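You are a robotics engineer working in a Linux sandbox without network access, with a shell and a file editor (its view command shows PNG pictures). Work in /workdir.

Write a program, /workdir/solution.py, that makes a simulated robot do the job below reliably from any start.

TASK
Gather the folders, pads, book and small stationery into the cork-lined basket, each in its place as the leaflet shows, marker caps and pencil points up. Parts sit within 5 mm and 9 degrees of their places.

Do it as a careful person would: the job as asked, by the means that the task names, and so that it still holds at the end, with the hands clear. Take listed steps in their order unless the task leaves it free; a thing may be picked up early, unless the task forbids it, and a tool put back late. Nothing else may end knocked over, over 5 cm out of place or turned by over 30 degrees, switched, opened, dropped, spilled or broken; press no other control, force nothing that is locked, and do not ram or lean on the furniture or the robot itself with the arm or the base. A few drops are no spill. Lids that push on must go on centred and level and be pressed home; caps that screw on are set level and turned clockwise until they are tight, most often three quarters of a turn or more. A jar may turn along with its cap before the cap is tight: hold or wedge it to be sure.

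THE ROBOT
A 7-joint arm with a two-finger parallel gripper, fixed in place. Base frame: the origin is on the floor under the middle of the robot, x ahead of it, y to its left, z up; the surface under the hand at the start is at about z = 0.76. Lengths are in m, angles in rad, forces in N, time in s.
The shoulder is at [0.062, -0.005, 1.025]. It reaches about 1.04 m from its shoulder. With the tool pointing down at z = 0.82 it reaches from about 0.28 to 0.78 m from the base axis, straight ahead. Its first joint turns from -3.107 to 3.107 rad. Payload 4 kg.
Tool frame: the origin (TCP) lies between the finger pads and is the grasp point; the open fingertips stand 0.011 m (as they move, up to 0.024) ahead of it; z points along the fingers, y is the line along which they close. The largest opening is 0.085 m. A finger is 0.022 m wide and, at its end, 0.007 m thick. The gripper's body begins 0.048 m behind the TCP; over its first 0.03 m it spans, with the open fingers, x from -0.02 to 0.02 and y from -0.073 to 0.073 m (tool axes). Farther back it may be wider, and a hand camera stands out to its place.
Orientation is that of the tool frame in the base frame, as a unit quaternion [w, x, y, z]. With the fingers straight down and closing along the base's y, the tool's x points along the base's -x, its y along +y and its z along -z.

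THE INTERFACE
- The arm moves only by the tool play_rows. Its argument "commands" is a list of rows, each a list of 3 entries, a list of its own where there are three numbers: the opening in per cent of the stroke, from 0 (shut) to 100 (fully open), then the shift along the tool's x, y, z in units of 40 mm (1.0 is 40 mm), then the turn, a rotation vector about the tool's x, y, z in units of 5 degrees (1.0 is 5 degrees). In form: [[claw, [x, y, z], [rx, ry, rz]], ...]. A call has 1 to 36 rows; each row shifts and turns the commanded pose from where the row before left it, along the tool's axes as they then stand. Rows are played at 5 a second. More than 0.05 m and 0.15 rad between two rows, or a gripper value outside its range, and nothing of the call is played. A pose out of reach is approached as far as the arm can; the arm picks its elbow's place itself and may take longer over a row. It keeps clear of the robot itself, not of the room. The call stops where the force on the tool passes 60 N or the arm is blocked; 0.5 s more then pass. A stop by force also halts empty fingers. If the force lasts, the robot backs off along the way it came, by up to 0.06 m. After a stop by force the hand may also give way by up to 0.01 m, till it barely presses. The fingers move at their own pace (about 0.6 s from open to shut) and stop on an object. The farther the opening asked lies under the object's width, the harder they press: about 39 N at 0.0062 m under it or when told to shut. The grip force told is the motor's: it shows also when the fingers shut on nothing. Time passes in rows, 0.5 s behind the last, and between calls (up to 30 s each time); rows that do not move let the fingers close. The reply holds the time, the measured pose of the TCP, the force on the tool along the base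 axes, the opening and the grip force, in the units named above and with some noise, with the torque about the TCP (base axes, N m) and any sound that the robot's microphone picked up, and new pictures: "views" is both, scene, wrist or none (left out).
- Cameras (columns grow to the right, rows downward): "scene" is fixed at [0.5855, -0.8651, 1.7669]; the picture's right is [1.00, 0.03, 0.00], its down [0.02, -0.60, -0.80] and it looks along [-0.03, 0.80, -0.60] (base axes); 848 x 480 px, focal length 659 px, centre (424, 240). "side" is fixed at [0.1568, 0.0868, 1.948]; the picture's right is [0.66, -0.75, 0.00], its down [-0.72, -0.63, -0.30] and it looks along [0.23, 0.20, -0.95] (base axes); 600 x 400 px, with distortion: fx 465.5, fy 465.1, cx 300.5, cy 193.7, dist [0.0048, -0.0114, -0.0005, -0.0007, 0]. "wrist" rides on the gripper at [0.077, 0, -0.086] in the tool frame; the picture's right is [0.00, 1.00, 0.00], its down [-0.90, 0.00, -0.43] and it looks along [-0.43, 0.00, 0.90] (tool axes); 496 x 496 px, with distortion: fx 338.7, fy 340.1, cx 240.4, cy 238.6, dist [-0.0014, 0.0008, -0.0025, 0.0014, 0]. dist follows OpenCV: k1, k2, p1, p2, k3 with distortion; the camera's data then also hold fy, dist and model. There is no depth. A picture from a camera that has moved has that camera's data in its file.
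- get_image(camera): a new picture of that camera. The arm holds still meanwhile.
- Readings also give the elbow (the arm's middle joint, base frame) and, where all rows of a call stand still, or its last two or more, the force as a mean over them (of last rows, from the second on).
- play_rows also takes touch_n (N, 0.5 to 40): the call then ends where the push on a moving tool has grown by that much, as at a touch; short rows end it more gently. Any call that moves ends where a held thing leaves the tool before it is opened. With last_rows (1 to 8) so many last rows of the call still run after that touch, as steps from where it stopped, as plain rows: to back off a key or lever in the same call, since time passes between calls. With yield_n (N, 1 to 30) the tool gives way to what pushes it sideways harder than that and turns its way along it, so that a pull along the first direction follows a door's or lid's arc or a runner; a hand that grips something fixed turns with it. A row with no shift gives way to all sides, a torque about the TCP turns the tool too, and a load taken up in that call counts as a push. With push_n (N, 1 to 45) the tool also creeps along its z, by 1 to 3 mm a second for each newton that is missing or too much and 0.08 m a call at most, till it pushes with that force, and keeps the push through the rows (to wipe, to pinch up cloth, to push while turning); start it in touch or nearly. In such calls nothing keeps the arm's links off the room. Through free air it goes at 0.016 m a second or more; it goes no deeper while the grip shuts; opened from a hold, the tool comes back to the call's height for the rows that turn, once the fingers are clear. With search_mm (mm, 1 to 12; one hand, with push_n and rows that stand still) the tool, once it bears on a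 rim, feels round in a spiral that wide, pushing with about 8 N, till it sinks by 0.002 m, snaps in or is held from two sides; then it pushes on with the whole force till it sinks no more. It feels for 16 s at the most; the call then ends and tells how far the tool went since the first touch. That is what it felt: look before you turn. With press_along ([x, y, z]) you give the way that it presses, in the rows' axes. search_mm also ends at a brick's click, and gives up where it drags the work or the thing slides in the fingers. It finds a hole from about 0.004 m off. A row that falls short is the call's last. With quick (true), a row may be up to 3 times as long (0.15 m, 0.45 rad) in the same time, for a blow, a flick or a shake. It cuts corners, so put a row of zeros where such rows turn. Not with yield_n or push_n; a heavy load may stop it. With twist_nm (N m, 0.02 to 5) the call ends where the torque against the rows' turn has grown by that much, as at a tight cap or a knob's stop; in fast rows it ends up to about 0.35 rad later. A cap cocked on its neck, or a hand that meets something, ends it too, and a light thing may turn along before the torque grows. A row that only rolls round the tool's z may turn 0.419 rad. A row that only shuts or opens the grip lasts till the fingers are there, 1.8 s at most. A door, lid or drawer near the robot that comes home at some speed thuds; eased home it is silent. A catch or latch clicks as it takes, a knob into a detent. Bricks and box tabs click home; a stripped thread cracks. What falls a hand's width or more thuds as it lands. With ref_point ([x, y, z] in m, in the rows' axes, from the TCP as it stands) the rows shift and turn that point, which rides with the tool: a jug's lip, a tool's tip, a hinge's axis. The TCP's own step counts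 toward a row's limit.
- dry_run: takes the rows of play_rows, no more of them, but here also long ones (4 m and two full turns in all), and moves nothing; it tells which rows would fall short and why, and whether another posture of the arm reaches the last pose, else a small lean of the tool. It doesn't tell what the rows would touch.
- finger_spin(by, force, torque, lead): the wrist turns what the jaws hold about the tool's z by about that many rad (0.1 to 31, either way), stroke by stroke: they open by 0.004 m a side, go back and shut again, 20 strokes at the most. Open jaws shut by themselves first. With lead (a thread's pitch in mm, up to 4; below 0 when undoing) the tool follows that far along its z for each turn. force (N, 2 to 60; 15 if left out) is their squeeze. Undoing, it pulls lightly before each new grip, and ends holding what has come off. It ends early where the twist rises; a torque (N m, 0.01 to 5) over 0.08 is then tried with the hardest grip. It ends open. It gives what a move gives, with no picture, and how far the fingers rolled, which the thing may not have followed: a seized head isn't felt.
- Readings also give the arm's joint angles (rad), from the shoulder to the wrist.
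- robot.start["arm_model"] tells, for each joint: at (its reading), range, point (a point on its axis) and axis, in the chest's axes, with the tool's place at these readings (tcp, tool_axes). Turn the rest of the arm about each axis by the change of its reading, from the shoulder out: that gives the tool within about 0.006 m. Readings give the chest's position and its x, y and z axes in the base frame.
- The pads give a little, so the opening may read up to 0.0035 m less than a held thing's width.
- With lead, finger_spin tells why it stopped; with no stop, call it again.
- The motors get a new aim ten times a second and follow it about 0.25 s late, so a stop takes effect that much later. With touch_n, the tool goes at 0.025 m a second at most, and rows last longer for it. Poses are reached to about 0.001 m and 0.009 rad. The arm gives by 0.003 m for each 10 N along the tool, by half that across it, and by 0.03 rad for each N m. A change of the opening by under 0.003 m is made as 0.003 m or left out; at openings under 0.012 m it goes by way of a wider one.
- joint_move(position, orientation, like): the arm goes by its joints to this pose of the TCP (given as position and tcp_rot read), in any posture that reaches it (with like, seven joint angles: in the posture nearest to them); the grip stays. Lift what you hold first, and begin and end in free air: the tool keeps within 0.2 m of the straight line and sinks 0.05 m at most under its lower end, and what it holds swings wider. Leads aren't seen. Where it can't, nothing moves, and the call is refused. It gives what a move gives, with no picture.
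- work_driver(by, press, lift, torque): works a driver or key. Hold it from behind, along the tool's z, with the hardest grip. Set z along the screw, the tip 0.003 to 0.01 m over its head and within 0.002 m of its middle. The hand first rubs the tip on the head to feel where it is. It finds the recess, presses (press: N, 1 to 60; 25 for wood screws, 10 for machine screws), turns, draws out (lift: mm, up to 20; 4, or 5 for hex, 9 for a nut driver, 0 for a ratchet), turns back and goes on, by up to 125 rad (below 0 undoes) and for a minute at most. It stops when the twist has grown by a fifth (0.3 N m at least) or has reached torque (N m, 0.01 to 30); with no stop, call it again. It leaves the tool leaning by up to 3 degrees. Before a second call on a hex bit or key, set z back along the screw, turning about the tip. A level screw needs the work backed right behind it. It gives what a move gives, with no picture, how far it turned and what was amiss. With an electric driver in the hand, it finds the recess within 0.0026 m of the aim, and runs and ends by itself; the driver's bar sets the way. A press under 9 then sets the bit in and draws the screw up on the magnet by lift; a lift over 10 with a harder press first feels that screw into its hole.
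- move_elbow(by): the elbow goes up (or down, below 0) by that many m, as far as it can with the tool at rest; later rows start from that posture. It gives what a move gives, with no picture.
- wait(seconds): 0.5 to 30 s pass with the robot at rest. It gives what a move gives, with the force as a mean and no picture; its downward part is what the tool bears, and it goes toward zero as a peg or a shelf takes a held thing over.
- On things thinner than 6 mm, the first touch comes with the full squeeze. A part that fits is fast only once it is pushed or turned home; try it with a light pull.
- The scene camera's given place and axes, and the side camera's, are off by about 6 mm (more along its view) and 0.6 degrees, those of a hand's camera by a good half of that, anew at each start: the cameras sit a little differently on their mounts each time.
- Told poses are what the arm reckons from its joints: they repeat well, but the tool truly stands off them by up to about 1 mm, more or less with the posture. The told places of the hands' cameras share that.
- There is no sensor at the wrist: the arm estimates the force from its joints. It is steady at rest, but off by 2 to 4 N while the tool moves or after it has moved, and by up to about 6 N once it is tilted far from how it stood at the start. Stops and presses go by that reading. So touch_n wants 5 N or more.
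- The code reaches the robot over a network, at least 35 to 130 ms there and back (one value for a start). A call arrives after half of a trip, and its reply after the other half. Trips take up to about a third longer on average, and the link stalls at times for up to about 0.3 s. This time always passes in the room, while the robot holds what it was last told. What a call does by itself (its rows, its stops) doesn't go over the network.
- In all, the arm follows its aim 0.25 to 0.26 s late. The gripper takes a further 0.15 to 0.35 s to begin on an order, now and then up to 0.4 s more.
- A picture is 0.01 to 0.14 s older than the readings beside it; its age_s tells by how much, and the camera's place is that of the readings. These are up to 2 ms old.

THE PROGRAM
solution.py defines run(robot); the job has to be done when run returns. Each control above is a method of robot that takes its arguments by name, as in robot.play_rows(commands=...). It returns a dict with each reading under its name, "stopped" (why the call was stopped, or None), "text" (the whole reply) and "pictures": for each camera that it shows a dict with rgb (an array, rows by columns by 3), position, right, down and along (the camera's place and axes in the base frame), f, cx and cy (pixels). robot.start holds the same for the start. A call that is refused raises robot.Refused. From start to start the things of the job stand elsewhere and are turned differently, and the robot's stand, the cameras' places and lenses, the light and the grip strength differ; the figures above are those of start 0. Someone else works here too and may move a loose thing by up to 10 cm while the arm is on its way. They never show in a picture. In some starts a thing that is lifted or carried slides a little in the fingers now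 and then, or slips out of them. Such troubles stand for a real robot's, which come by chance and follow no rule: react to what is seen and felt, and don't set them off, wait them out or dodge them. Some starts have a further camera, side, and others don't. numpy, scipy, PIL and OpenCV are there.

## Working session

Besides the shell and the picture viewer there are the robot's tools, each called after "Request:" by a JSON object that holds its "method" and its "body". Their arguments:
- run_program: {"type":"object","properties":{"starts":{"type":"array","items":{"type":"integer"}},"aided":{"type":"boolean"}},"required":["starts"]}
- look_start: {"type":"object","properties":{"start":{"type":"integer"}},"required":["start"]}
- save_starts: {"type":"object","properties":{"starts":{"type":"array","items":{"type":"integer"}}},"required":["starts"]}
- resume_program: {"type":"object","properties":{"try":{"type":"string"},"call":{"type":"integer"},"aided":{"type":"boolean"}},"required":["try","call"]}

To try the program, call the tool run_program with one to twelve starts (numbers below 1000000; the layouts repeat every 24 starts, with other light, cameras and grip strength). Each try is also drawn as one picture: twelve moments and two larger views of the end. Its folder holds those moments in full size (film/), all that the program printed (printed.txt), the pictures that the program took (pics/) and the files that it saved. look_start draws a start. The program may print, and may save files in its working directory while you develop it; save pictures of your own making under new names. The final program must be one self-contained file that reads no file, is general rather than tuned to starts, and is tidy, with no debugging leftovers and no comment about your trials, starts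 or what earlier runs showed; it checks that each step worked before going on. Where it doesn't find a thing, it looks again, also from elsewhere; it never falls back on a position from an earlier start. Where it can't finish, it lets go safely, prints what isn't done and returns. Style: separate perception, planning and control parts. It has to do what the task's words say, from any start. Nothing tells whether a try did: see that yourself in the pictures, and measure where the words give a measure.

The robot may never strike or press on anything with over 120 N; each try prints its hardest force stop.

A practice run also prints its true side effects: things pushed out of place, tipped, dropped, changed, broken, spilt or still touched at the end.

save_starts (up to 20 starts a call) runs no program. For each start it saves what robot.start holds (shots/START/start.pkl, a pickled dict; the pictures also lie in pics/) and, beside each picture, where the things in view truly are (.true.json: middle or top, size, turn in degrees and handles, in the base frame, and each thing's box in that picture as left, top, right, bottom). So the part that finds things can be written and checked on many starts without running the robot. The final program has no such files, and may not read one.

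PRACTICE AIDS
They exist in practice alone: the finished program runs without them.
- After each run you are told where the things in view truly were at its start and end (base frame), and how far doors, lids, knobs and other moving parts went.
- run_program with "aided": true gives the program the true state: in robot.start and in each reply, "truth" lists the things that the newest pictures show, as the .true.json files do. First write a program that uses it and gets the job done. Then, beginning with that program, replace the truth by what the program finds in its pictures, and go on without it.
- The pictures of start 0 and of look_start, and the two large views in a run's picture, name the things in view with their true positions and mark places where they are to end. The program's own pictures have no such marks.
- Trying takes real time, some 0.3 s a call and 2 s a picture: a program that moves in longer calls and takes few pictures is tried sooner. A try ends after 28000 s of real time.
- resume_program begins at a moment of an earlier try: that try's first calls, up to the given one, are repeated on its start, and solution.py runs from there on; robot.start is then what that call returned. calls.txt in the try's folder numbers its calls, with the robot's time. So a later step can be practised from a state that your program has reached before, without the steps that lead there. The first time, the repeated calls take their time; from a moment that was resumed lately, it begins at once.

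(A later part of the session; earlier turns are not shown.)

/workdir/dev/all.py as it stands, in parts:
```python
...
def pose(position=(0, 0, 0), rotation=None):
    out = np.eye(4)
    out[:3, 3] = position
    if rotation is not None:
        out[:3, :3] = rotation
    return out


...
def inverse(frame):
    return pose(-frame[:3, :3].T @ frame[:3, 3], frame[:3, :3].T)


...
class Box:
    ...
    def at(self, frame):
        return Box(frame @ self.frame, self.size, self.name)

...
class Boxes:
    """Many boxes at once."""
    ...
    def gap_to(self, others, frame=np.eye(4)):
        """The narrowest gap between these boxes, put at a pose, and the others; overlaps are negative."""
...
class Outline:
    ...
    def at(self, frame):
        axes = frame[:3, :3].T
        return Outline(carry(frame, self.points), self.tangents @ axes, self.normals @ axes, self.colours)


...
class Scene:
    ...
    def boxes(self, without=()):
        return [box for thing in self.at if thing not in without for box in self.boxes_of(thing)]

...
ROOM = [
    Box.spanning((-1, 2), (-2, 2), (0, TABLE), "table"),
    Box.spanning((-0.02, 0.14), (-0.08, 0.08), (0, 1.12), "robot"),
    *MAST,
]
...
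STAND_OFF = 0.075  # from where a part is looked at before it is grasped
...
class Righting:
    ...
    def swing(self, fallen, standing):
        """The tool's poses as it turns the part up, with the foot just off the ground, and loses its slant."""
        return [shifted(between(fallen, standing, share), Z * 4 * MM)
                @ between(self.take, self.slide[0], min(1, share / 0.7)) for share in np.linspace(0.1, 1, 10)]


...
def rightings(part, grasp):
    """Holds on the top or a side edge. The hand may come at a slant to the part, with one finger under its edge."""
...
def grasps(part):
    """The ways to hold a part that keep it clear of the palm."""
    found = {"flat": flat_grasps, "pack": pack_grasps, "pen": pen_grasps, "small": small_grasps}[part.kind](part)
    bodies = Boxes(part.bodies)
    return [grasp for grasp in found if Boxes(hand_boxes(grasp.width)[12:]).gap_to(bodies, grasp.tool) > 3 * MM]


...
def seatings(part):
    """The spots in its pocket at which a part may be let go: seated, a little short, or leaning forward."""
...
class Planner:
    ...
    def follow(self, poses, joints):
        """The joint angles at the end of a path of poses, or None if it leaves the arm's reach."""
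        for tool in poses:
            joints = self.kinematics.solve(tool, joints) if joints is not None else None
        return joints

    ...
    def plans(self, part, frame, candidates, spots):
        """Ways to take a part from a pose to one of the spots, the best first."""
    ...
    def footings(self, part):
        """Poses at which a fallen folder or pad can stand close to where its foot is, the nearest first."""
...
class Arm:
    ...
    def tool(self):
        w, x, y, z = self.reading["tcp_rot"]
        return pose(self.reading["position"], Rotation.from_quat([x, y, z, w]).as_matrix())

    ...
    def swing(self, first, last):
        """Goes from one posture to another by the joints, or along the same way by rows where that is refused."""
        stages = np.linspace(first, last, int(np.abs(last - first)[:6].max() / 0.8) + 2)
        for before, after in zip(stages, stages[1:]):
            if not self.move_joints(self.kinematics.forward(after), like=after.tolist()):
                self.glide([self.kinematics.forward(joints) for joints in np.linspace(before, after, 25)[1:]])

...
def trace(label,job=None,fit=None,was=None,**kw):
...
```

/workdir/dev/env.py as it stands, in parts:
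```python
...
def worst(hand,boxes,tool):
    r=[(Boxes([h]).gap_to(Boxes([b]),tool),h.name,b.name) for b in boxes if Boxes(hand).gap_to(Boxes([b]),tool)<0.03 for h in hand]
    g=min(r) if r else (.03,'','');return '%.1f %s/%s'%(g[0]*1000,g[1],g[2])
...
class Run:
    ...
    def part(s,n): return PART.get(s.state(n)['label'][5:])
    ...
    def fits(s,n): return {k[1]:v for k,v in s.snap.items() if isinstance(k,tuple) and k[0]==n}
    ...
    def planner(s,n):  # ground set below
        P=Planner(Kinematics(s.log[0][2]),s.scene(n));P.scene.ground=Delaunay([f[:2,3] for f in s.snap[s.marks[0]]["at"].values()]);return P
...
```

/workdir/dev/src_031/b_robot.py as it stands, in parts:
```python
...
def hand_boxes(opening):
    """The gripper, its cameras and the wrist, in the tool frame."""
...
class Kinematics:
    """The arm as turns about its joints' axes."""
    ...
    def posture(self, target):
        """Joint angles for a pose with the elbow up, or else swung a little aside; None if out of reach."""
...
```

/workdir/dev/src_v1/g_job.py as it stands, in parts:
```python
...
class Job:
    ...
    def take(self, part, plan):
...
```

View /workdir/runs/032_start65/film.png

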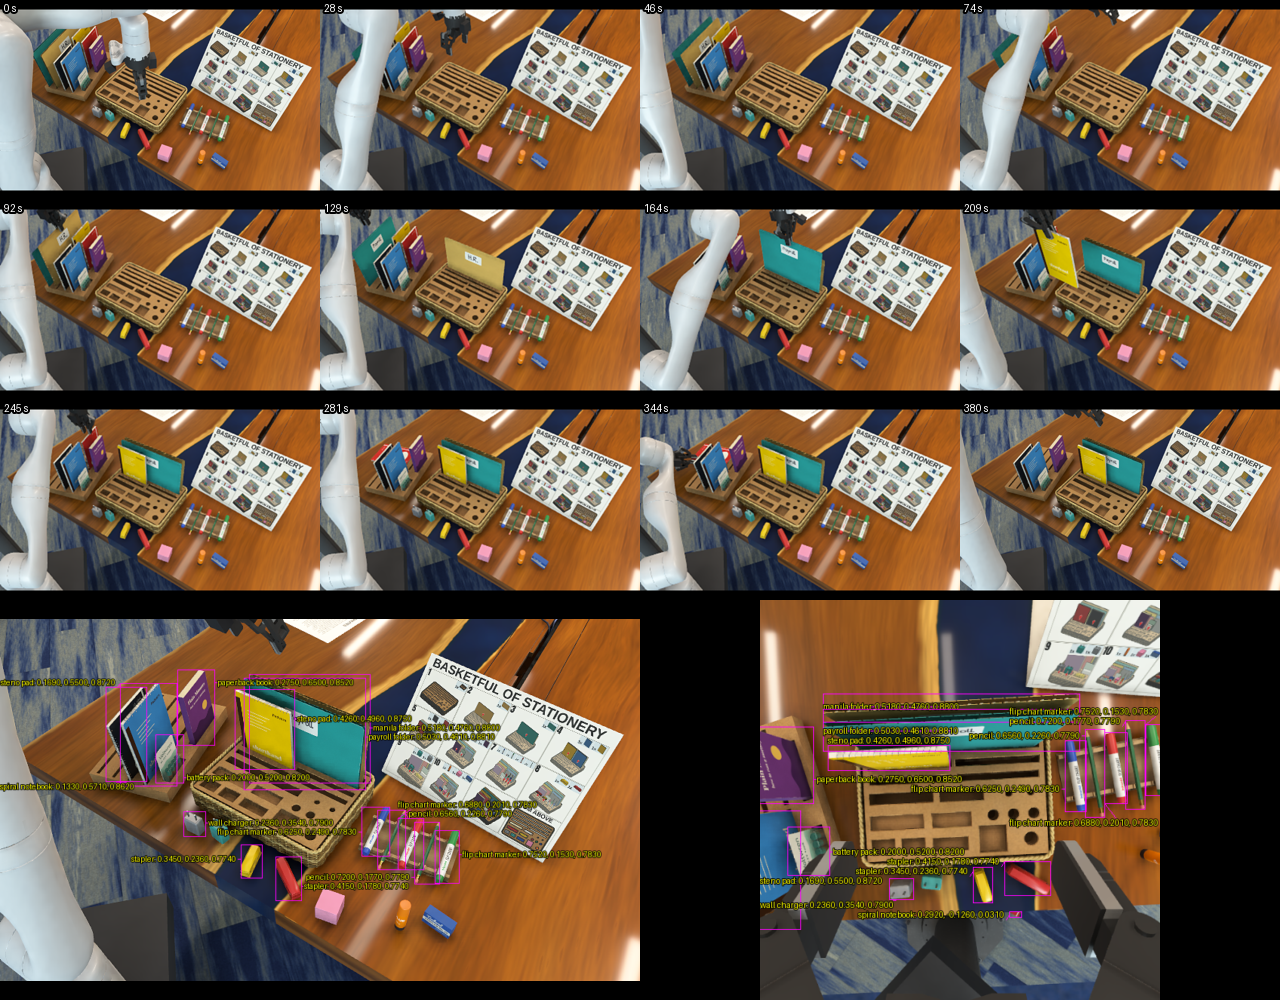

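```bash
cd /workdir/dev && cat > t83.py <<'E'
from env import *
R=Run('032_start65')
for n in range(137,147):
    nm,k,o=R.log[n]
    if 'joint angles' in o and nm!='get_image': print(n,nm,np.round(o['joint angles'],2),np.round(o['position'],3),round(o['grip_width'],4),np.round(o['wrist_force'],1),o['text'][:0] if n<145 else o['text'][:330])
k=Kinematics(R.log[0][2]);print([np.round(j['range'],2) for j in R.log[0][2]['arm_model']['joints']])
for s in (61,68,64):
    R=Run(f'032_start{s}');L=open(R.d+'/trace.txt').read().split('\n')
    n=int(next(l for l in L if 'stand it up' in l).split()[0]);P=R.planner(n);sc=P.scene;part=R.part(n);k=P.kinematics
    frame=sc.at[part]=R.fits(n)['fallen'][0];sc.placed.discard(part);fs=list(P.footings(part));print(s,'in basket',(inverse(sc.at['basket'])@frame)[:3,3],(inverse(sc.at['basket'])@frame)[:3,2],len(fs))
    if not fs: continue
    standing=fs[0];boxes=ROOM+sc.boxes();wo=ROOM+sc.boxes([part])
    for side in (1,-1):
        plan=next(P.plans(part,standing,[g for g in grasps(part) if side*g.tool[0,0]>0],seatings(part)),None);print(side,plan and plan.cost)
        if not plan: continue
        rows=[]
        for r in rightings(part,plan.grasp):
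            backs=[frame@r.take@pose(-Z*b) for b in (STAND_OFF,.045,.02,0)];hand=hand_boxes(r.opening)
            g=[Boxes(hand).gap_to(Boxes(boxes),b) for b in backs];rows.append((min(g),r,backs[int(np.argmin(g))],backs))
        rows.sort(key=lambda x:-x[0]);print('  free takes',sum(r[0]>.002 for r in rows),'reachable',sum(r[0]>.002 and k.posture(r[3][0]) is not None for r in rows))
        good=[r for r in rows if r[0]>-.006 and k.posture(r[3][0]) is not None]
        for g,r,b,backs in (good or rows)[:5]:
            stops=r.swing(frame,standing)+list(standing@r.slide);h2=hand_boxes(plan.grasp.ajar)
            g2=[Boxes(h2).gap_to(Boxes(wo),s) for s in stops]
            j=k.posture(backs[0]);ok=[j is not None]
            for q in backs+stops: j=P.follow([q],j);ok.append(j is not None)
            print('  ',worst(hand_boxes(r.opening),boxes,b),'tip',(r.slide[0]@pose(Z*.024))[[0,2],3].round(3),'appr',r.slide[0][[0,2],2].round(2),'open %.0f'%(r.opening*1000),'|',int(np.argmin(g2)),worst(h2,wo,stops[int(np.argmin(g2))]),'reach',sum(ok),len(ok))
E
python3 t83.py; sed -n 47,140p src/b_robot.py
```

```text
137 joint_move [ 1.51  0.88 -0.56  1.01  0.09  0.2   0.35] [-0.176  0.851  1.109] 0.0851 [ 1.5  0.6 -1.7] 
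138 joint_move [ 1.61  1.02 -0.61  1.   -0.38 -0.43  1.05] [-0.187  0.906  1.145] 0.0851 [ 1.3 -0.1 -1.8] 
139 joint_move [ 1.68  1.17 -0.73  0.99 -0.89 -1.03  1.83] [-0.086  0.883  1.024] 0.0851 [ 0.1  1.  -1.2] 
140 joint_move [ 1.76  1.32 -0.86  0.98 -1.35 -1.66  2.59] [-0.024  0.702  0.847] 0.0851 [ 0.5  2.  -0.1] 
141 play_rows [ 1.76  1.32 -0.86  0.98 -1.35 -1.66  2.59] [-0.023  0.702  0.848] 0.0492 [ 0.4  1.5 -0.4] 
142 play_rows [ 1.69  1.38 -0.81  0.94 -1.3  -1.55  2.61] [0.031 0.734 0.806] 0.0492 [ 0.9  1.9 -0.3] 
143 play_rows [ 1.69  1.39 -0.8   0.94 -1.29 -1.55  2.61] [0.031 0.734 0.807] 0.0233 [0.4 2.3 0.8] 
145 play_rows [ 1.45  1.11 -0.92  1.42 -1.14 -1.52  1.84] [0.074 0.718 0.938] 0.0115 [-0.3  0.9  1.5] time: 350.3
position: [0.0743, 0.7185, 0.938]
tcp_rot: [0.002, 0.603, 0.6, 0.525]
wrist_force: [-0.3, 0.9, 1.5]
moment: [-0.04, -0.88, -0.16]
grip_width: 0.0115
grip_force: 22.8
joint angles: [1.45, 1.107, -0.925, 1.415, -1.136, -1.52, 1.843]
elbow: [0.1131, 0.3699, 1.2182]
joints allow a turn about the tool's z of: [5.411, -1.2
146 play_rows [ 0.94  0.96 -1.21  1.8  -1.02 -1.29  1.26] [0.175 0.67  0.991] 0.0096 [-0.7 -5.7  7.8] time: 356.3
position: [0.1746, 0.6697, 0.9908]
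tcp_rot: [-0.243, 0.749, 0.433, 0.439]
wrist_force: [-0.7, -5.7, 7.8]
moment: [-0.26, -0.8, -0.11]
grip_width: 0.0096
grip_force: 22.5
joint angles: [0.941, 0.965, -1.211, 1.803, -1.018, -1.288, 1.257]
elbow: [0.27, 0.271, 1.2689]
joints allow a turn about the tool's z of: [5.934, -
class Kinematics:
    """The arm as turns about its joints' axes."""

    LIMIT_MARGIN = 0.06
    LINK_RADIUS = 0.055
    MAST_MARGIN = 0.03
    STRAIGHTEST_ELBOW = 0.2
    UPTURNED_WRIST = 1.9  # the robot finds no way by its joints to postures with the fifth one farther round
    HAND_LENGTH = 0.31

    def __init__(self, start):
        model = start["arm_model"]
        chest = pose(start["chest position"], np.array(start["chest axes"]).T)
        self.zero = np.array(model["at"])
        self.axes = unit(model["axis"]) @ chest[:3, :3].T
        self.points = carry(chest, model["point"])
        self.tool = chest @ pose(model["tcp"], Rotation.from_matrix(np.array(model["tool_axes"]).T).as_matrix())
        self.low, self.high = (np.array(model["range"]) + [self.LIMIT_MARGIN, -self.LIMIT_MARGIN]).T
        self.low[3] = self.STRAIGHTEST_ELBOW
        self.shoulder = self.points[1]
        self.mast = Boxes(MAST)

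    def chain(self, joints):
        """The tool's pose, and a point on each joint's axis with that axis."""
        rotation, shift = np.eye(3), np.zeros(3)
        points, axes = np.empty((7, 3)), np.empty((7, 3))
        for k, change in enumerate(joints - self.zero):
            points[k], axes[k] = rotation @ self.points[k] + shift, rotation @ self.axes[k]
            rotation = rotation @ rot(self.axes[k] * change)
            shift = points[k] - rotation @ self.points[k]
        return pose(shift, rotation) @ self.tool, points, axes

    def forward(self, joints):
        return self.chain(joints)[0]

    def _wrist(self, tool):
        return tool[:3, 3] - self.HAND_LENGTH * tool[:3, 2] - self.shoulder

    def stretch(self, tool):
        """How far the wrist is from the shoulder."""
        return np.linalg.norm(self._wrist(tool))

    def posture(self, target):
        """Joint angles for a pose with the elbow up, or else swung a little aside; None if out of reach."""
        if not 0.2 < self.stretch(target) < 0.74:
            return None
        found = []
        for swivel in (0, 0.45, -0.45, 0.9, -0.9):
            joints = self._converge(target, self._first_guess(target, swivel), held=[2])
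            if joints is not None:
                joints[6] = wrap(joints[6])
                found.append((self.strain(joints), tuple(joints)))
                if min(found)[0] < 0.5:
                    break
        return np.array(min(found)[1]) if found and np.isfinite(min(found)[0]) else None

    def strain(self, joints):
        """A cost that grows towards the joints' limits, the robot's mast, a low elbow and a straight wrist."""
        room = np.minimum(joints - self.low, self.high - joints) / 0.25
        room = np.r_[room, (self.clearance(joints, self.mast) - self.MAST_MARGIN) / 0.02]
        if room.min() < 0:
            return np.inf
        return np.sum(np.maximum(0, 1 - room)) * 3 + abs(joints[2]) + max(0, 1 - abs(joints[5]) / 0.2)

    def solve(self, target, seed):
        """Joint angles for a pose, with the least change from the seed, as rows give them; None if out of reach."""
        joints = self._converge(target, np.array(seed, float))
        return joints if joints is not None and np.isfinite(self.strain(joints)) else None

    def _converge(self, target, joints, held=()):
        for _ in range(40):
            tool, points, axes = self.chain(joints)
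            spin = cv2.Rodrigues(target[:3, :3] @ tool[:3, :3].T)[0].ravel()
            error = np.r_[target[:3, 3] - tool[:3, 3], 0.3 * spin]
            if np.abs(error).max() < 2e-4:
                return joints
            jacobian = np.vstack([np.cross(axes, tool[:3, 3] - points).T, 0.3 * axes.T])
            jacobian[:, list(held)] = 0
            step = jacobian.T @ np.linalg.solve(jacobian @ jacobian.T + 1e-4 * np.eye(6), error)
            joints = joints + step * min(1, 0.5 / np.abs(step).max())
        return None

    def _first_guess(self, target, swivel):
        """Puts the wrist in its place, then turns its three joints, the first of them as little as can be."""
        wrist = self._wrist(target)
        joints = np.array([np.arctan2(wrist[1], wrist[0]), 0.4, swivel, 1.5, 0, 0, 0])
        for _ in range(8):
            _, points, axes = self.chain(joints)
            jacobian = np.cross(axes, points[5] - points).T[:, [0, 1, 3]]
            step = np.linalg.lstsq(jacobian, self.shoulder + wrist - points[5], rcond=1e-3)[0]
            joints[[0, 1, 3]] += np.clip(step, -0.5, 0.5)
        tool, _, axes = self.chain(joints)
        frame = np.array([np.cross(axes[5], axes[4]), axes[5], axes[4]]).T
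        change = frame.T @ target[:3, :3] @ tool[:3, :3].T @ frameTraceback (most recent call last):
  File "/workdir/dev/t83.py", line 6, in <module>
    k=Kinematics(R.log[0][2]);print([np.round(j['range'],2) for j in R.log[0][2]['arm_model']['joints']])
                                                                     ~~~~~~~~~~~~~~~~~~~~~~~~^^^^^^^^^^
KeyError: 'joints'
```

```bash
cd /workdir && wc -l dev/src/*.py && cat dev/src/h_handler.py
```

```text
   180 dev/src/a_geometry.py
   153 dev/src/b_robot.py
   166 dev/src/c1_shapes.py
   175 dev/src/c2_things.py
    73 dev/src/d1_views.py
   155 dev/src/d2_fits.py
   310 dev/src/d3_scene.py
   545 dev/src/e_planning.py
   209 dev/src/f_control.py
   196 dev/src/g_scout.py
   260 dev/src/h_handler.py
   148 dev/src/i_job.py
  2570 total
class Handler:
    """Takes the parts up and sets them down, checking each step."""

    NEAR = 0.035  # from where the last look is taken before a grasp

    def __init__(self, pilot, scout):
        self.pilot, self.scout = pilot, scout
        self.arm, self.planner, self.scene = pilot.arm, pilot.planner, scout.scene
        self.plan = None

    def fetch(self, part, sure):
        """Takes a part up. When it has only just been found, a poor sight of it is no reason to stop."""
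        if part in STAPLERS and self.scene.at[part][2, 2] > 0.9 and not self.scout.orient(part) and not sure:
            raise Trouble("it is not where it was")
        fallen = self.scene.fallen(part)
        if fallen:
            self.stand_up(part)
        elif not any(self.approach(part, sure) for _ in range(3)):
            raise Trouble("it does not stay where it is seen")
        tool = self.scene.at[part] @ self.plan.take.tool
        gripped = (fallen or self.reach(tool)) and self.arm.grip(self.plan.grasp.width)
        if not (gripped and self.lift(part, tool)):
            self.arm.set_opening(self.plan.grasp.wide)
            self.pilot.load = self.pilot.hold = None
            self.arm.glide([tool @ pose(-Z * STAND_OFF)], Arm.GENTLE)
            raise Trouble("it binds in the rack" if gripped else "the fingers did not get hold of it")

    def stand_up(self, part):
        """Takes a fallen folder or pad by a free edge, stands it on its foot and slides the fingers to its top."""
        arm = self.arm
        standing, righting, self.plan = self.planner.choose_righting(part, arm.aim, arm.joints, arm.opening)
        if righting is None:
            raise Trouble("there is no way to stand it up")
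        trace("NOTE righting", cost=righting.cost, opening=righting.opening * 1000, hold=righting.slide[0][:3, 2:] * 100)  #DEV
        take = self.scene.at[part] @ righting.take
        self.pilot.go(take @ pose(-Z * STAND_OFF), righting.opening)
        if arm.feel([(take, 3 * MM)]):
            arm.glide([take @ pose(-Z * STAND_OFF)], Arm.GENTLE)
            raise Trouble("the fingers did not get round it")
        arm.set_opening(0)
        arm.robot.get_image(camera="scene")  #DEV
        arm.glide(righting.swing(self.scene.at[part], standing), Arm.GENTLE)
        arm.feel([(shifted(arm.aim, -Z * 6 * MM), MM)], 6)
        arm.robot.get_image(camera="scene")  #DEV
        trace("NOTE stood", width=arm.opening * 1000)  #DEV
        if not arm.grip(self.plan.grasp.width):
            raise Trouble("the fingers did not get hold of it")
        self.scene.at[part] = standing
        arm.set_opening(self.plan.grasp.ajar)
        arm.glide(standing @ righting.slide[1:], Arm.GENTLE)

    def approach(self, part, sure):
        """Brings the open hand close to a part, looking on the way. Tells whether the plan still stands."""
        arm, scene = self.arm, self.scene
        self.plan = plan = self.planner.choose(part, arm.aim, arm.joints, arm.opening)
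        if plan is None:
            raise Trouble("there is no way to take it")
        trace("plan", cost=plan.cost, final=plan.spot.final, short=(plan.spot.frame[2, 3] + part.depth) * 1000, lean=np.degrees(np.arccos(min(1, plan.spot.frame[2, 2]))))  #DEV
        stand_off = scene.at[part] @ plan.take.tool @ pose(-Z * STAND_OFF)
        self.pilot.go(stand_off, plan.grasp.wide)
        for near in (False, True):
            blocked = near and arm.feel([(scene.at[part] @ plan.take.tool @ pose(-Z * self.NEAR), 6 * MM)])
            found = track_part(scene, part, [self.pilot.look()])
            trace("near" if near else "track", fit=found, was=scene.at[part])  #DEV
            seen = found.holds(0.33)
            moved = seen and max(np.divide(gap(found.frame, scene.at[part]), (8 * MM, 8 * DEG))) > 1
            if blocked or (not sure and (not seen or (moved and part.holder))):
                arm.glide([stand_off], Arm.GENTLE)
                raise Trouble("it is not where it was")
            if seen:
                scene.at[part] = found.frame
            if moved:
                arm.glide([stand_off], Arm.GENTLE)
                return False
        arm.glide([scene.at[part] @ plan.take.tool @ pose(-Z * self.NEAR)], Arm.GENTLE)
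        return True

    def reach(self, tool):
        """Puts the open fingers round the part, and tells whether they got there."""
        arm, short = self.arm, self.plan.grasp.short
        if arm.feel([(tool, 3 * MM)]):
            return False
        if short:
            arm.feel([(tool @ pose(Z * (short + 4 * MM)), 0.7 * MM)], 6)
            trace("NOTE reach", beyond=((inverse(tool) @ arm.tool)[2, 3] - short) * 1000)  #DEV
            arm.glide([tool @ pose(Z * min((inverse(tool) @ arm.tool)[2, 3], short + 1.5 * MM))], Arm.CREEP)
        return True

    def lift(self, part, tool):
        """Lifts the gripped part and tells whether it came free; one that binds in the rack is lowered again."""
        arm, take, width = self.arm, self.plan.take, self.arm.opening
        trace("grip", width=self.arm.opening * 1000, want=self.plan.grasp.width * 1000)  #DEV
        self.pilot.load, self.pilot.hold = part, inverse(self.plan.grasp.tool)
        fault("lift", self, part)  #DEV
        if part.kind != "flat" and self.scene.holder(part) != "rack":
            arm.glide([shifted(tool, Z * take.lift)], Arm.GENTLE)
            return True
        tool = squared(self.scene.at[part]) @ take.tool
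        arm.glide([tool], Arm.GENTLE)
        binds = arm.feel([(shifted(tool, Z * take.lift), 3 * MM)]) or arm.opening > width + MM
        if binds:
            arm.feel([(tool, 2 * MM)], 2 * TOUCH)
        return not binds

    def hover(self, lowered=0.0):
        return self.planner.hover(self.plan.spot, self.pilot.hold, lowered)

    def deliver(self, part):
        """Takes the held part to the planned spot and lets it go there."""
        if not self.plan.spot.final:
            self.set_down(part)
            return
        hovers = self.bring(part)
        if part.kind == "flat":
            inserted = (hovers and self.insert()) or any(self.square_up(part) and self.insert() for _ in range(3))
        else:
            inserted = hovers and any(self.insert(aside) for aside in self.feelers())
        if not inserted:
            raise Trouble("it does not go into its pocket")
        self.scene.put_in(part)
        self.let_go()

    def bring(self, part):
        """Brings the held part over its pocket, looking out for the basket. Tells whether it hangs free there."""
        for sure in (False, True):
            self.pilot.go_over(self.hover())
            if self.scout.sees_basket() or sure:
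                free = self.descend()
                if self.scout.sees_basket() or sure:
                    return free
            trace("NOTE basket doubted")  #DEV
            self.scout.find_basket_again()
            self.choose_spot(part, seatings(part))

    def descend(self):
        """Lowers the held part to over its spot. Tells whether it hangs free; not if it has slid far in the fingers."""
        free = self.pilot.lower(self.hover())
        if not free and self.arm.aim[2, 3] > self.hover()[2, 3] + 0.04:
            raise Trouble("the way down was not free")
        return free

    def choose_spot(self, part, spots):
        spot = self.planner.best_spot(self.plan.grasp, spots, self.planner.obstacles(without=[part]))
        if spot is None:
            raise Trouble("there is no way to set it down")
        self.plan.spot = spot

    def feelers(self):
        """Offsets at which to try a pocket; most lie along the pads, where the part may have slid."""
        across = unit(self.hover()[:3, 1] * [1, 1, 0])
        along = np.cross(across, Z)
        steps = [(0, 0), (2, 0), (-2, 0), (0, 1.5), (0, -1.5), (4.5, 0), (-4.5, 0)]
        return [(a * along + b * across) * MM for a, b in steps]

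    def insert(self, aside=0 * Z):
        """Lowers the held part into its pocket and tells whether it went in; if not, it is lifted again."""
        arm, over = self.arm, shifted(self.hover(), aside)
        depth = self.plan.spot.rise - HOVER - 0.3 * MM

        def sunk_by(length):
            return shifted(self.hover(HOVER + length), aside)

        def sunk():
            return ((over - arm.tool) @ self.pilot.hold)[2, 3] - HOVER

        arm.glide([over], Arm.GENTLE)
        fault("insert", self, self.pilot.load)  #DEV
        stopped = arm.feel([(sunk_by(-5 * MM), 3 * MM), (sunk_by(3 * MM), MM), (sunk_by(depth), 2 * MM)])
        if stopped and 8 * MM < sunk() < depth - 3 * MM:
            arm.shift(Z * 1.5 * MM)
            stopped = arm.feel([(sunk_by(depth), 1.5 * MM)])
        trace("insert", aside=aside * 1000, sunk=sunk() * 1000, of=depth * 1000, stopped=stopped)  #DEV
        if stopped and sunk() < max(3 * MM, depth - 0.012):
            arm.glide([over], Arm.GENTLE)
            return False
        return True

    def square_up(self, part):
        """Stands a folder or pad that has slid in the fingers on the cork, sights its end and takes it afresh.

        Tells whether there was room for that.
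        """
        arm, pilot, grasp = self.arm, self.pilot, self.plan.grasp
        standing, sighting = self.planner.standing(part, grasp)
        if standing is None:
            return False
        tool = standing @ grasp.tool
        arm.shift(Z * 0.012)
        arm.glide([shifted(tool, Z * (arm.aim[2, 3] - tool[2, 3]))], Arm.GENTLE)
        arm.feel([(tool, 1.5 * MM)], 2 * TOUCH)
        trace("stand", short=(arm.tool[2, 3] - tool[2, 3]) * 1000)  #DEV
        self.regrip([shifted(tool, Z * 0.5 * MM), standing @ sighting.tool])
        slide = slide_of(part, pilot.look(at_load=True), standing)
        trace("NOTE squared", slide=slide * 1000)  #DEV
        self.regrip([standing @ pose(X * slide) @ grasp.tool])
        arm.shift(Z * HOVER)
        return True

    def regrip(self, path):
        """Slides the fingers along a standing part, which they keep from falling, and shuts them again."""
        self.arm.set_opening(self.plan.grasp.ajar)
        self.arm.glide(path, Arm.GENTLE)
        if not self.arm.grip(self.plan.grasp.width):
            raise Trouble("the fingers did not get hold of it")

    def set_down(self, part):
        """Puts the held part down at the planned spot outside the basket."""
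        self.pilot.go_over(self.hover())
        self.descend()
        self.arm.feel([(self.hover(self.plan.spot.rise), 1.5 * MM)], 6)
        self.scene.at[part] = self.scene.at["basket"] @ self.plan.spot.frame
        self.let_go()

    def put_aside(self, part):
        self.choose_spot(part, self.planner.parkings(part))
        self.set_down(part)

    def let_go(self):
        """Opens the fingers and backs the hand away; straight up where the joints allow no other way."""
        arm, grasp, spot = self.arm, self.plan.grasp, self.plan.spot
        arm.set_opening(grasp.ajar)
        self.pilot.load = self.pilot.hold = None
        try:
            arm.glide([arm.aim @ inverse(spot.withdrawn(grasp, 0)) @ spot.withdrawn(grasp, RETREAT)], Arm.GENTLE)
        except OutOfReach:
            arm.shift(Z * RETREAT)

    def note_drop(self, part):
        """After a slip: notes where the part should have come down, and takes the hand away."""
        scene, fallen = self.scene, self.arm.tool @ self.pilot.hold
        if part in PENS or np.linalg.norm((fallen - scene.at[part])[:2, 3]) > 0.03:
            scene.at[part] = shifted(fallen, Z * (TABLE - Boxes(part.bodies).lowest(fallen)))
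        self.let_go()

    def abandon(self, part):
        """Frees the hand of a part that cannot be stowed: on a clear spot, or else straight down."""
        try:
            self.put_aside(part)
        except Trouble:
            if self.arm.holding:
                self.arm.feel([(shifted(self.arm.aim, Z * (TABLE - self.arm.aim[2, 3])), 3 * MM)], 6)
            if self.pilot.load:
                self.note_drop(part)

    def straighten(self, part, attempt):
        """Sets a leaning part upright by drawing its top along under a fingertip."""
        arm, nudge = self.arm, self.planner.nudge(part, attempt)
        if nudge is None:
            raise Trouble("there is no way to set it upright")
        touch, drags = nudge
        self.pilot.go(shifted(touch, Z * 0.025), NARROW)
        met = arm.feel([(shifted(touch, Z * 7 * MM), 4 * MM), (shifted(touch, -Z * 4 * MM), 0.7 * MM)], 6)
        trace("NOTE nudge", part=part.name, met=met, at=(arm.tool[2, 3] - touch[2, 3]) * 1000)  #DEV
        if met:
            arm.shift(-Z * 2.5 * MM, Arm.CREEP)
        arm.glide([shifted(arm.aim, drag) for drag in drags], Arm.CREEP)
        arm.shift(Z * 8 * MM, Arm.CREEP)
        arm.shift(Z * 0.02)
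```

```bash
cd /workdir && cat dev/src/f_control.py && cat dev/src/i_job.py
```

```text
# ======================================================================================
# Control
# ======================================================================================

TOUCH = 8.0  # newtons


class Trouble(Exception):
    """A step did not go as planned."""


class OutOfReach(Trouble):
    """The arm could not get to a pose."""


class Lost(Trouble):
    """A part is nowhere to be seen."""


class Arm:
    """Moves the tool along poses and keeps the latest readings."""

    ROWS_A_CALL = 36
    ROW_SHIFT, ROW_TURN = 0.04, 5 * DEG
    STEADY, GENTLE, CREEP = (0.025, 0.075), (0.007, 0.03), (0.0015, 0.01)  # length and angle of a row

    def __init__(self, robot):
        self.robot = robot
        self.kinematics = Kinematics(robot.start)
        self.reading = robot.start
        self.aim = self.tool
        self.claw = 100.0
        self.holding = False

    @property
    def tool(self):
        w, x, y, z = self.reading["tcp_rot"]
        return pose(self.reading["position"], Rotation.from_quat([x, y, z, w]).as_matrix())

    @property
    def joints(self):
        return np.array(self.reading["joint angles"])

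    @property
    def opening(self):
        return self.reading["grip_width"]

    def note(self, reading, aim):
        """Takes in the reply to a move. Returns why the arm stopped early, or None."""
        self.reading = reading
        self.aim = self.tool if reading["stopped"] else aim
        if self.holding and (self.opening < 2.5 * MM or "left the tool" in (reading["stopped"] or "")):
            self.holding = False
            raise Trouble("it slipped from the fingers")
        return reading["stopped"]

    def play(self, poses, **options):
        """Plays one call's worth of poses and a row at rest."""
        rows, last = [], self.aim
        for following in poses + poses[-1:]:
            step = inverse(last) @ following
            rows.append([self.claw, (step[:3, 3] / self.ROW_SHIFT).tolist(), (rotvec(step) / self.ROW_TURN).tolist()])
            last = following
        return self.note(self.robot.play_rows(commands=rows, **options), last)

    def glide(self, path, pace=STEADY):
        """Follows a path through free air, easing in and out."""
        path = [self.aim] + list(path)
        spans = [max(np.divide(gap(a, b), pace)) for a, b in zip(path, path[1:])]
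        marks = np.r_[0, np.cumsum(spans)]
        if marks[-1] < 0.01:
            return
        calls = int(np.ceil(marks[-1] / (self.ROWS_A_CALL - 4)))
        share = marks[-1] / calls
        count = int(np.ceil(share)) + 2
        speeds = np.minimum(np.minimum(np.arange(count) + 1, count - np.arange(count)) / 3, 1)
        for call in range(calls):
            poses = []
            for mark in share * (call + np.cumsum(speeds) / speeds.sum()):
                k = min(np.searchsorted(marks, mark, side="right") - 1, len(spans) - 1)
                poses.append(between(path[k], path[k + 1], min(1, (mark - marks[k]) / max(spans[k], 1e-9))))
            if why := self.play(poses):
                raise (OutOfReach if "robot's body" in why else Trouble)("the arm was stopped")
            distance, angle = gap(self.tool, self.aim)
            if distance > 6 * MM or angle > 2 * DEG:
                self.aim = self.tool
                raise OutOfReach("the arm fell short of its path")

    def shift(self, by, pace=GENTLE):
        self.glide([shifted(self.aim, by)], pace)

    def feel(self, legs, touch=TOUCH):
        """Follows (pose, row length) legs until the tool meets something, and tells whether it did."""
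        poses, batch = [], self.ROWS_A_CALL - 1
        for end, length in legs:
            poses += subdivide(poses[-1] if poses else self.aim, end, length, self.GENTLE[1])
        return any(self.play(poses[first:first + batch], touch_n=touch) for first in range(0, len(poses), batch))

    def swing(self, first, last):
        """Goes from one posture to another by the joints, or along the same way by rows where that is refused."""
        stages = np.linspace(first, last, int(np.abs(last - first)[:6].max() / 0.8) + 2)
        for before, after in zip(stages, stages[1:]):
            if not self.move_joints(self.kinematics.forward(after), like=after.tolist()):
                self.glide([self.kinematics.forward(joints) for joints in np.linspace(before, after, 25)[1:]])

    def move_joints(self, target, **options):
        """Lets the robot find its own way to a pose, and tells whether it found one."""
        x, y, z, w = Rotation.from_matrix(target[:3, :3]).as_quat()
        try:
            reply = self.robot.joint_move(position=target[:3, 3].tolist(), orientation=[w, x, y, z], **options)
        except self.robot.Refused:
            return False
        if self.note(reply, target):
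            raise Trouble("the arm was stopped")
        return True

    def set_opening(self, opening):
        claw = float(np.clip(100 * opening / FULL_OPENING, 0, 100))
        self.holding = False
        if claw != self.claw:
            self.claw = claw
            self.play([self.aim])

    def grip(self, width):
        """Shuts the fingers and tells whether they hold something that wide."""
        self.set_opening(0)
        self.holding = abs(self.opening - width) < min(4.5 * MM, width / 2)
        return self.holding

    def picture(self):
        return self.robot.get_image(camera="wrist")["pictures"]["wrist"]


class Pilot:
    """Takes the hand about the scene along planned ways, and takes the pictures."""

    def __init__(self, arm, planner):
        self.arm, self.planner = arm, planner
        self.mount, self.gains = np.eye(4), (1, 1, 1)
        self.load = self.hold = None  # the part in the hand, and its pose in the tool frame

    def look(self, at_load=False):
        view = View(self.arm.picture(), self.arm.opening, self.mount, self.gains)
        if self.load and not at_load:
            view.leave_out(body.grown(2 * MM).at(view.tool @ self.hold) for body in self.load.bodies)
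        self.arm.aim = view.tool
        return view

    def ways(self, goal, opening=None):
        openings = (self.arm.opening, self.arm.opening if opening is None else opening)
        return self.planner.routes(self.arm.aim, self.arm.joints, goal, openings, self.load, self.hold)

    def go_over(self, goal, opening=None):
        """Goes to where the way down to a pose begins, and sets the fingers there."""
        for tried in range(4):
            for top, postures in itertools.islice(self.ways(goal, opening), tried, tried + 1):
                try:
                    self.arm.glide([top])
                    for first, last in itertools.pairwise(postures):
                        self.arm.swing(first, last)
                except OutOfReach:
                    trace("NOTE out of reach")  #DEV
                    self.unwind()
                    continue
                if opening is not None:
                    self.arm.set_opening(opening)
                return
        raise Trouble("there is no free way")

    def set_out(self):
        """Lifts the hand over everything on the table, turning the arm away from the mast as it rises."""
        aim = self.arm.aim
        away = turn(-Z * np.clip(np.arctan2(aim[1, 3], aim[0, 3]) - 0.9, 0, 0.4))
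        self.arm.glide([away @ shifted(aim, Z * max(0.01, TABLE + 0.39 - aim[2, 3]))])

    def unwind(self):
        """Gets the arm out of a posture from which the planned ways fail: up, then to an easy one."""
        arm, refuge = self.arm, self.planner.refuge(self.arm.aim)
        trace("NOTE unwind")  #DEV
        with contextlib.suppress(OutOfReach):
            arm.shift(Z * max(0, refuge[2, 3] - 0.1 - arm.aim[2, 3]), Arm.STEADY)
        if not arm.move_joints(refuge, like=arm.kinematics.posture(refuge).tolist()):
            arm.move_joints(refuge)

    def lower(self, goal):
        """Goes straight down to a pose and tells whether the way was free; if not, it backs off a little."""
        met = gap(self.arm.aim, goal)[0] > 0.5 * MM and self.arm.feel([(goal, 0.02)], 1.25 * TOUCH)
        if met:
            self.arm.shift(Z * HOVER)
        return not met

    def go(self, goal, opening=None):
        self.go_over(goal, opening)
        if not self.lower(goal):
            raise Trouble("the way down was not free")

    def view_of(self, target, distance, heading=None, tilt=0):
        """A view of a point, as a list that is empty if the arm finds no place to look from."""
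        opening = None if self.load else FULL_OPENING
        for unwound in (False, True):
            for tool in itertools.islice(self.planner.outlooks(target, distance, heading, tilt), 6):
                if any(self.ways(tool, opening)):
                    self.go(tool, opening)
                    return [self.look()]
            if unwound or any(self.ways(self.planner.refuge(self.arm.aim))):
                return []
            self.unwind()


# ======================================================================================
# The job
# ======================================================================================


def neighbours(part):
    """The part, and the folders and pads that the fingers may brush as they let it go."""
    return [other for other in STEPS
            if other is part or (other.kind == part.kind == "flat" and abs(other.mouth[1] - part.mouth[1]) < 0.035)]


class Job:
    """Stows the parts in the leaflet's order and sees to it that they stay as they should."""

    ATTEMPTS, NUDGES, REVIEWS = 6, 9, 4
    PATIENCE = 2200  # seconds after which nothing is tried over and over

    def __init__(self, robot):
        self.arm, self.scene = Arm(robot), Scene()
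        self.pilot = Pilot(self.arm, Planner(self.arm.kinematics, self.scene))
        self.scout = Scout(self.pilot, self.scene)
        self.handler = Handler(self.pilot, self.scout)
        self.troubles = {}  # for each part that is amiss, what went wrong last

    @property
    def late(self):
        return self.arm.reading["time"] > self.PATIENCE

    def run(self):
        try:
            self.pilot.set_out()
            self.explore()
        except Trouble:
            self.pilot.unwind()
            self.explore()
        for part in STEPS:
            self.stow(part)
        for _ in range(self.REVIEWS):
            trace("==== review", job=self)  #DEV
            for part in [part for part in STEPS if part not in self.scene.placed]:
                self.stow(part)
            if self.review(STEPS, self.scout.overview()) or self.late:
                break
        trace("==== end", job=self)  #DEV
        self.pilot.view_of(self.scene.at["basket"][:3, 3], 0.5)

    def explore(self):
        scene = self.scene
        self.scout.find_basket()
        self.scout.survey(["rack", "pen rest", "leaflet"] + [part for part in STEPS if part.kind == "small"])
        if "rack" not in scene.at:
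            raise Trouble("the rack was not found")
        scene.ground = Delaunay([frame[:2, 3] for frame in scene.at.values()])

    def stow(self, part):
        """Gets one part into its pocket, mending what goes wrong on the way."""
        for _ in range(self.ATTEMPTS):
            trace("==== " + part.name, job=self)  #DEV
            try:
                sure = (part in self.troubles or part not in self.scene.at) and self.recover(part)
                self.troubles.pop(part, None)
                if part not in self.scene.placed:
                    if not self.pilot.load:
                        self.handler.fetch(part, sure)
                    self.handler.deliver(part)
                if part in self.scene.placed:
                    self.review(neighbours(part), [self.pilot.look()], straighten=part.kind == "flat")
                if part in self.scene.placed:
                    return
            except Trouble as trouble:
                trace("TROUBLE", why=trouble)  #DEV
                self.arm.robot.get_image(camera="scene")  #DEV
                self.troubles[part] = trouble
                if isinstance(trouble, Lost):
                    self.write_off(part)
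                    return
                if self.late:
                    break
        if self.pilot.load:
            self.handler.abandon(part)
            self.scout.find_basket_again()

    def write_off(self, part):
        """Goes on without a lost part, unless it is a large one that has fallen."""
        if self.scene.holder(part) is None:
            self.scene.at.pop(part, None)
            if part.kind == "flat":
                raise Trouble(f"the {part.name} may be lying in the way")

    def recover(self, part):
        """Gets back to a known state after trouble. Tells whether the part has just been found."""
        if self.pilot.load and not self.arm.holding:
            self.handler.note_drop(part)
        if not self.pilot.load:
            self.scout.find_again(part)
            return True
        if self.scout.find_basket_again() > 3 * MM or part.kind == "flat":
            self.handler.choose_spot(part, seatings(part))
        else:
            self.handler.put_aside(part)
        return False

    def review(self, parts, views, straighten=True):
        """Checks those of the parts that are in the basket, more closely where the views leave a doubt.

        Tells whether all was well without the hand's doing anything.
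        """
        scene, well = self.scene, len(self.scene.placed) == len(STEPS)
        for part in [part for part in parts if part in scene.placed]:
            self.troubles.pop(part, None)
            found = track_seated(scene, part, views)
            trace("seated", fit=found, part=part.name, lean=scene.at["basket"][:3, :3].T @ scene.lean(part, found.frame) * 1000)  #DEV
            if not shows_seated(part, found) or (straighten and scene.leans(part, found.frame, 0.7)):
                try:
                    well &= self.settle(part, straighten)
                except Trouble as trouble:
                    trace("TROUBLE", why=trouble)  #DEV
                    self.troubles[part], well = trouble, False
        return well

    def settle(self, part, straighten):
        """Makes sure that a part is in its pocket and sets it upright. Tells whether it needed nothing."""
        for nudges in itertools.count():
            if not self.scout.inspect(part):
                self.scene.placed.remove(part)
                raise Trouble("it is not seen in its pocket")
            if not (straighten and self.scene.leans(part, self.scene.at[part])):
                return nudges == 0
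            if nudges == self.NUDGES:
                raise Trouble("it does not stay upright")
            self.handler.straighten(part, nudges)

    def report(self):
        for part in STEPS:
            if part not in self.scene.placed or part in self.troubles:
                print(f"Not done: the {part.name} ({self.troubles.get(part, 'its turn did not come')}).")


def run(robot):
    robot = Recorder(robot)  #DEV
    job = Job(robot)
    try:
        job.run()
    except Trouble as trouble:
        print(f"Stopped: {trouble}.")
    finally:  #DEV
        robot.save()  #DEV
    job.report()
```

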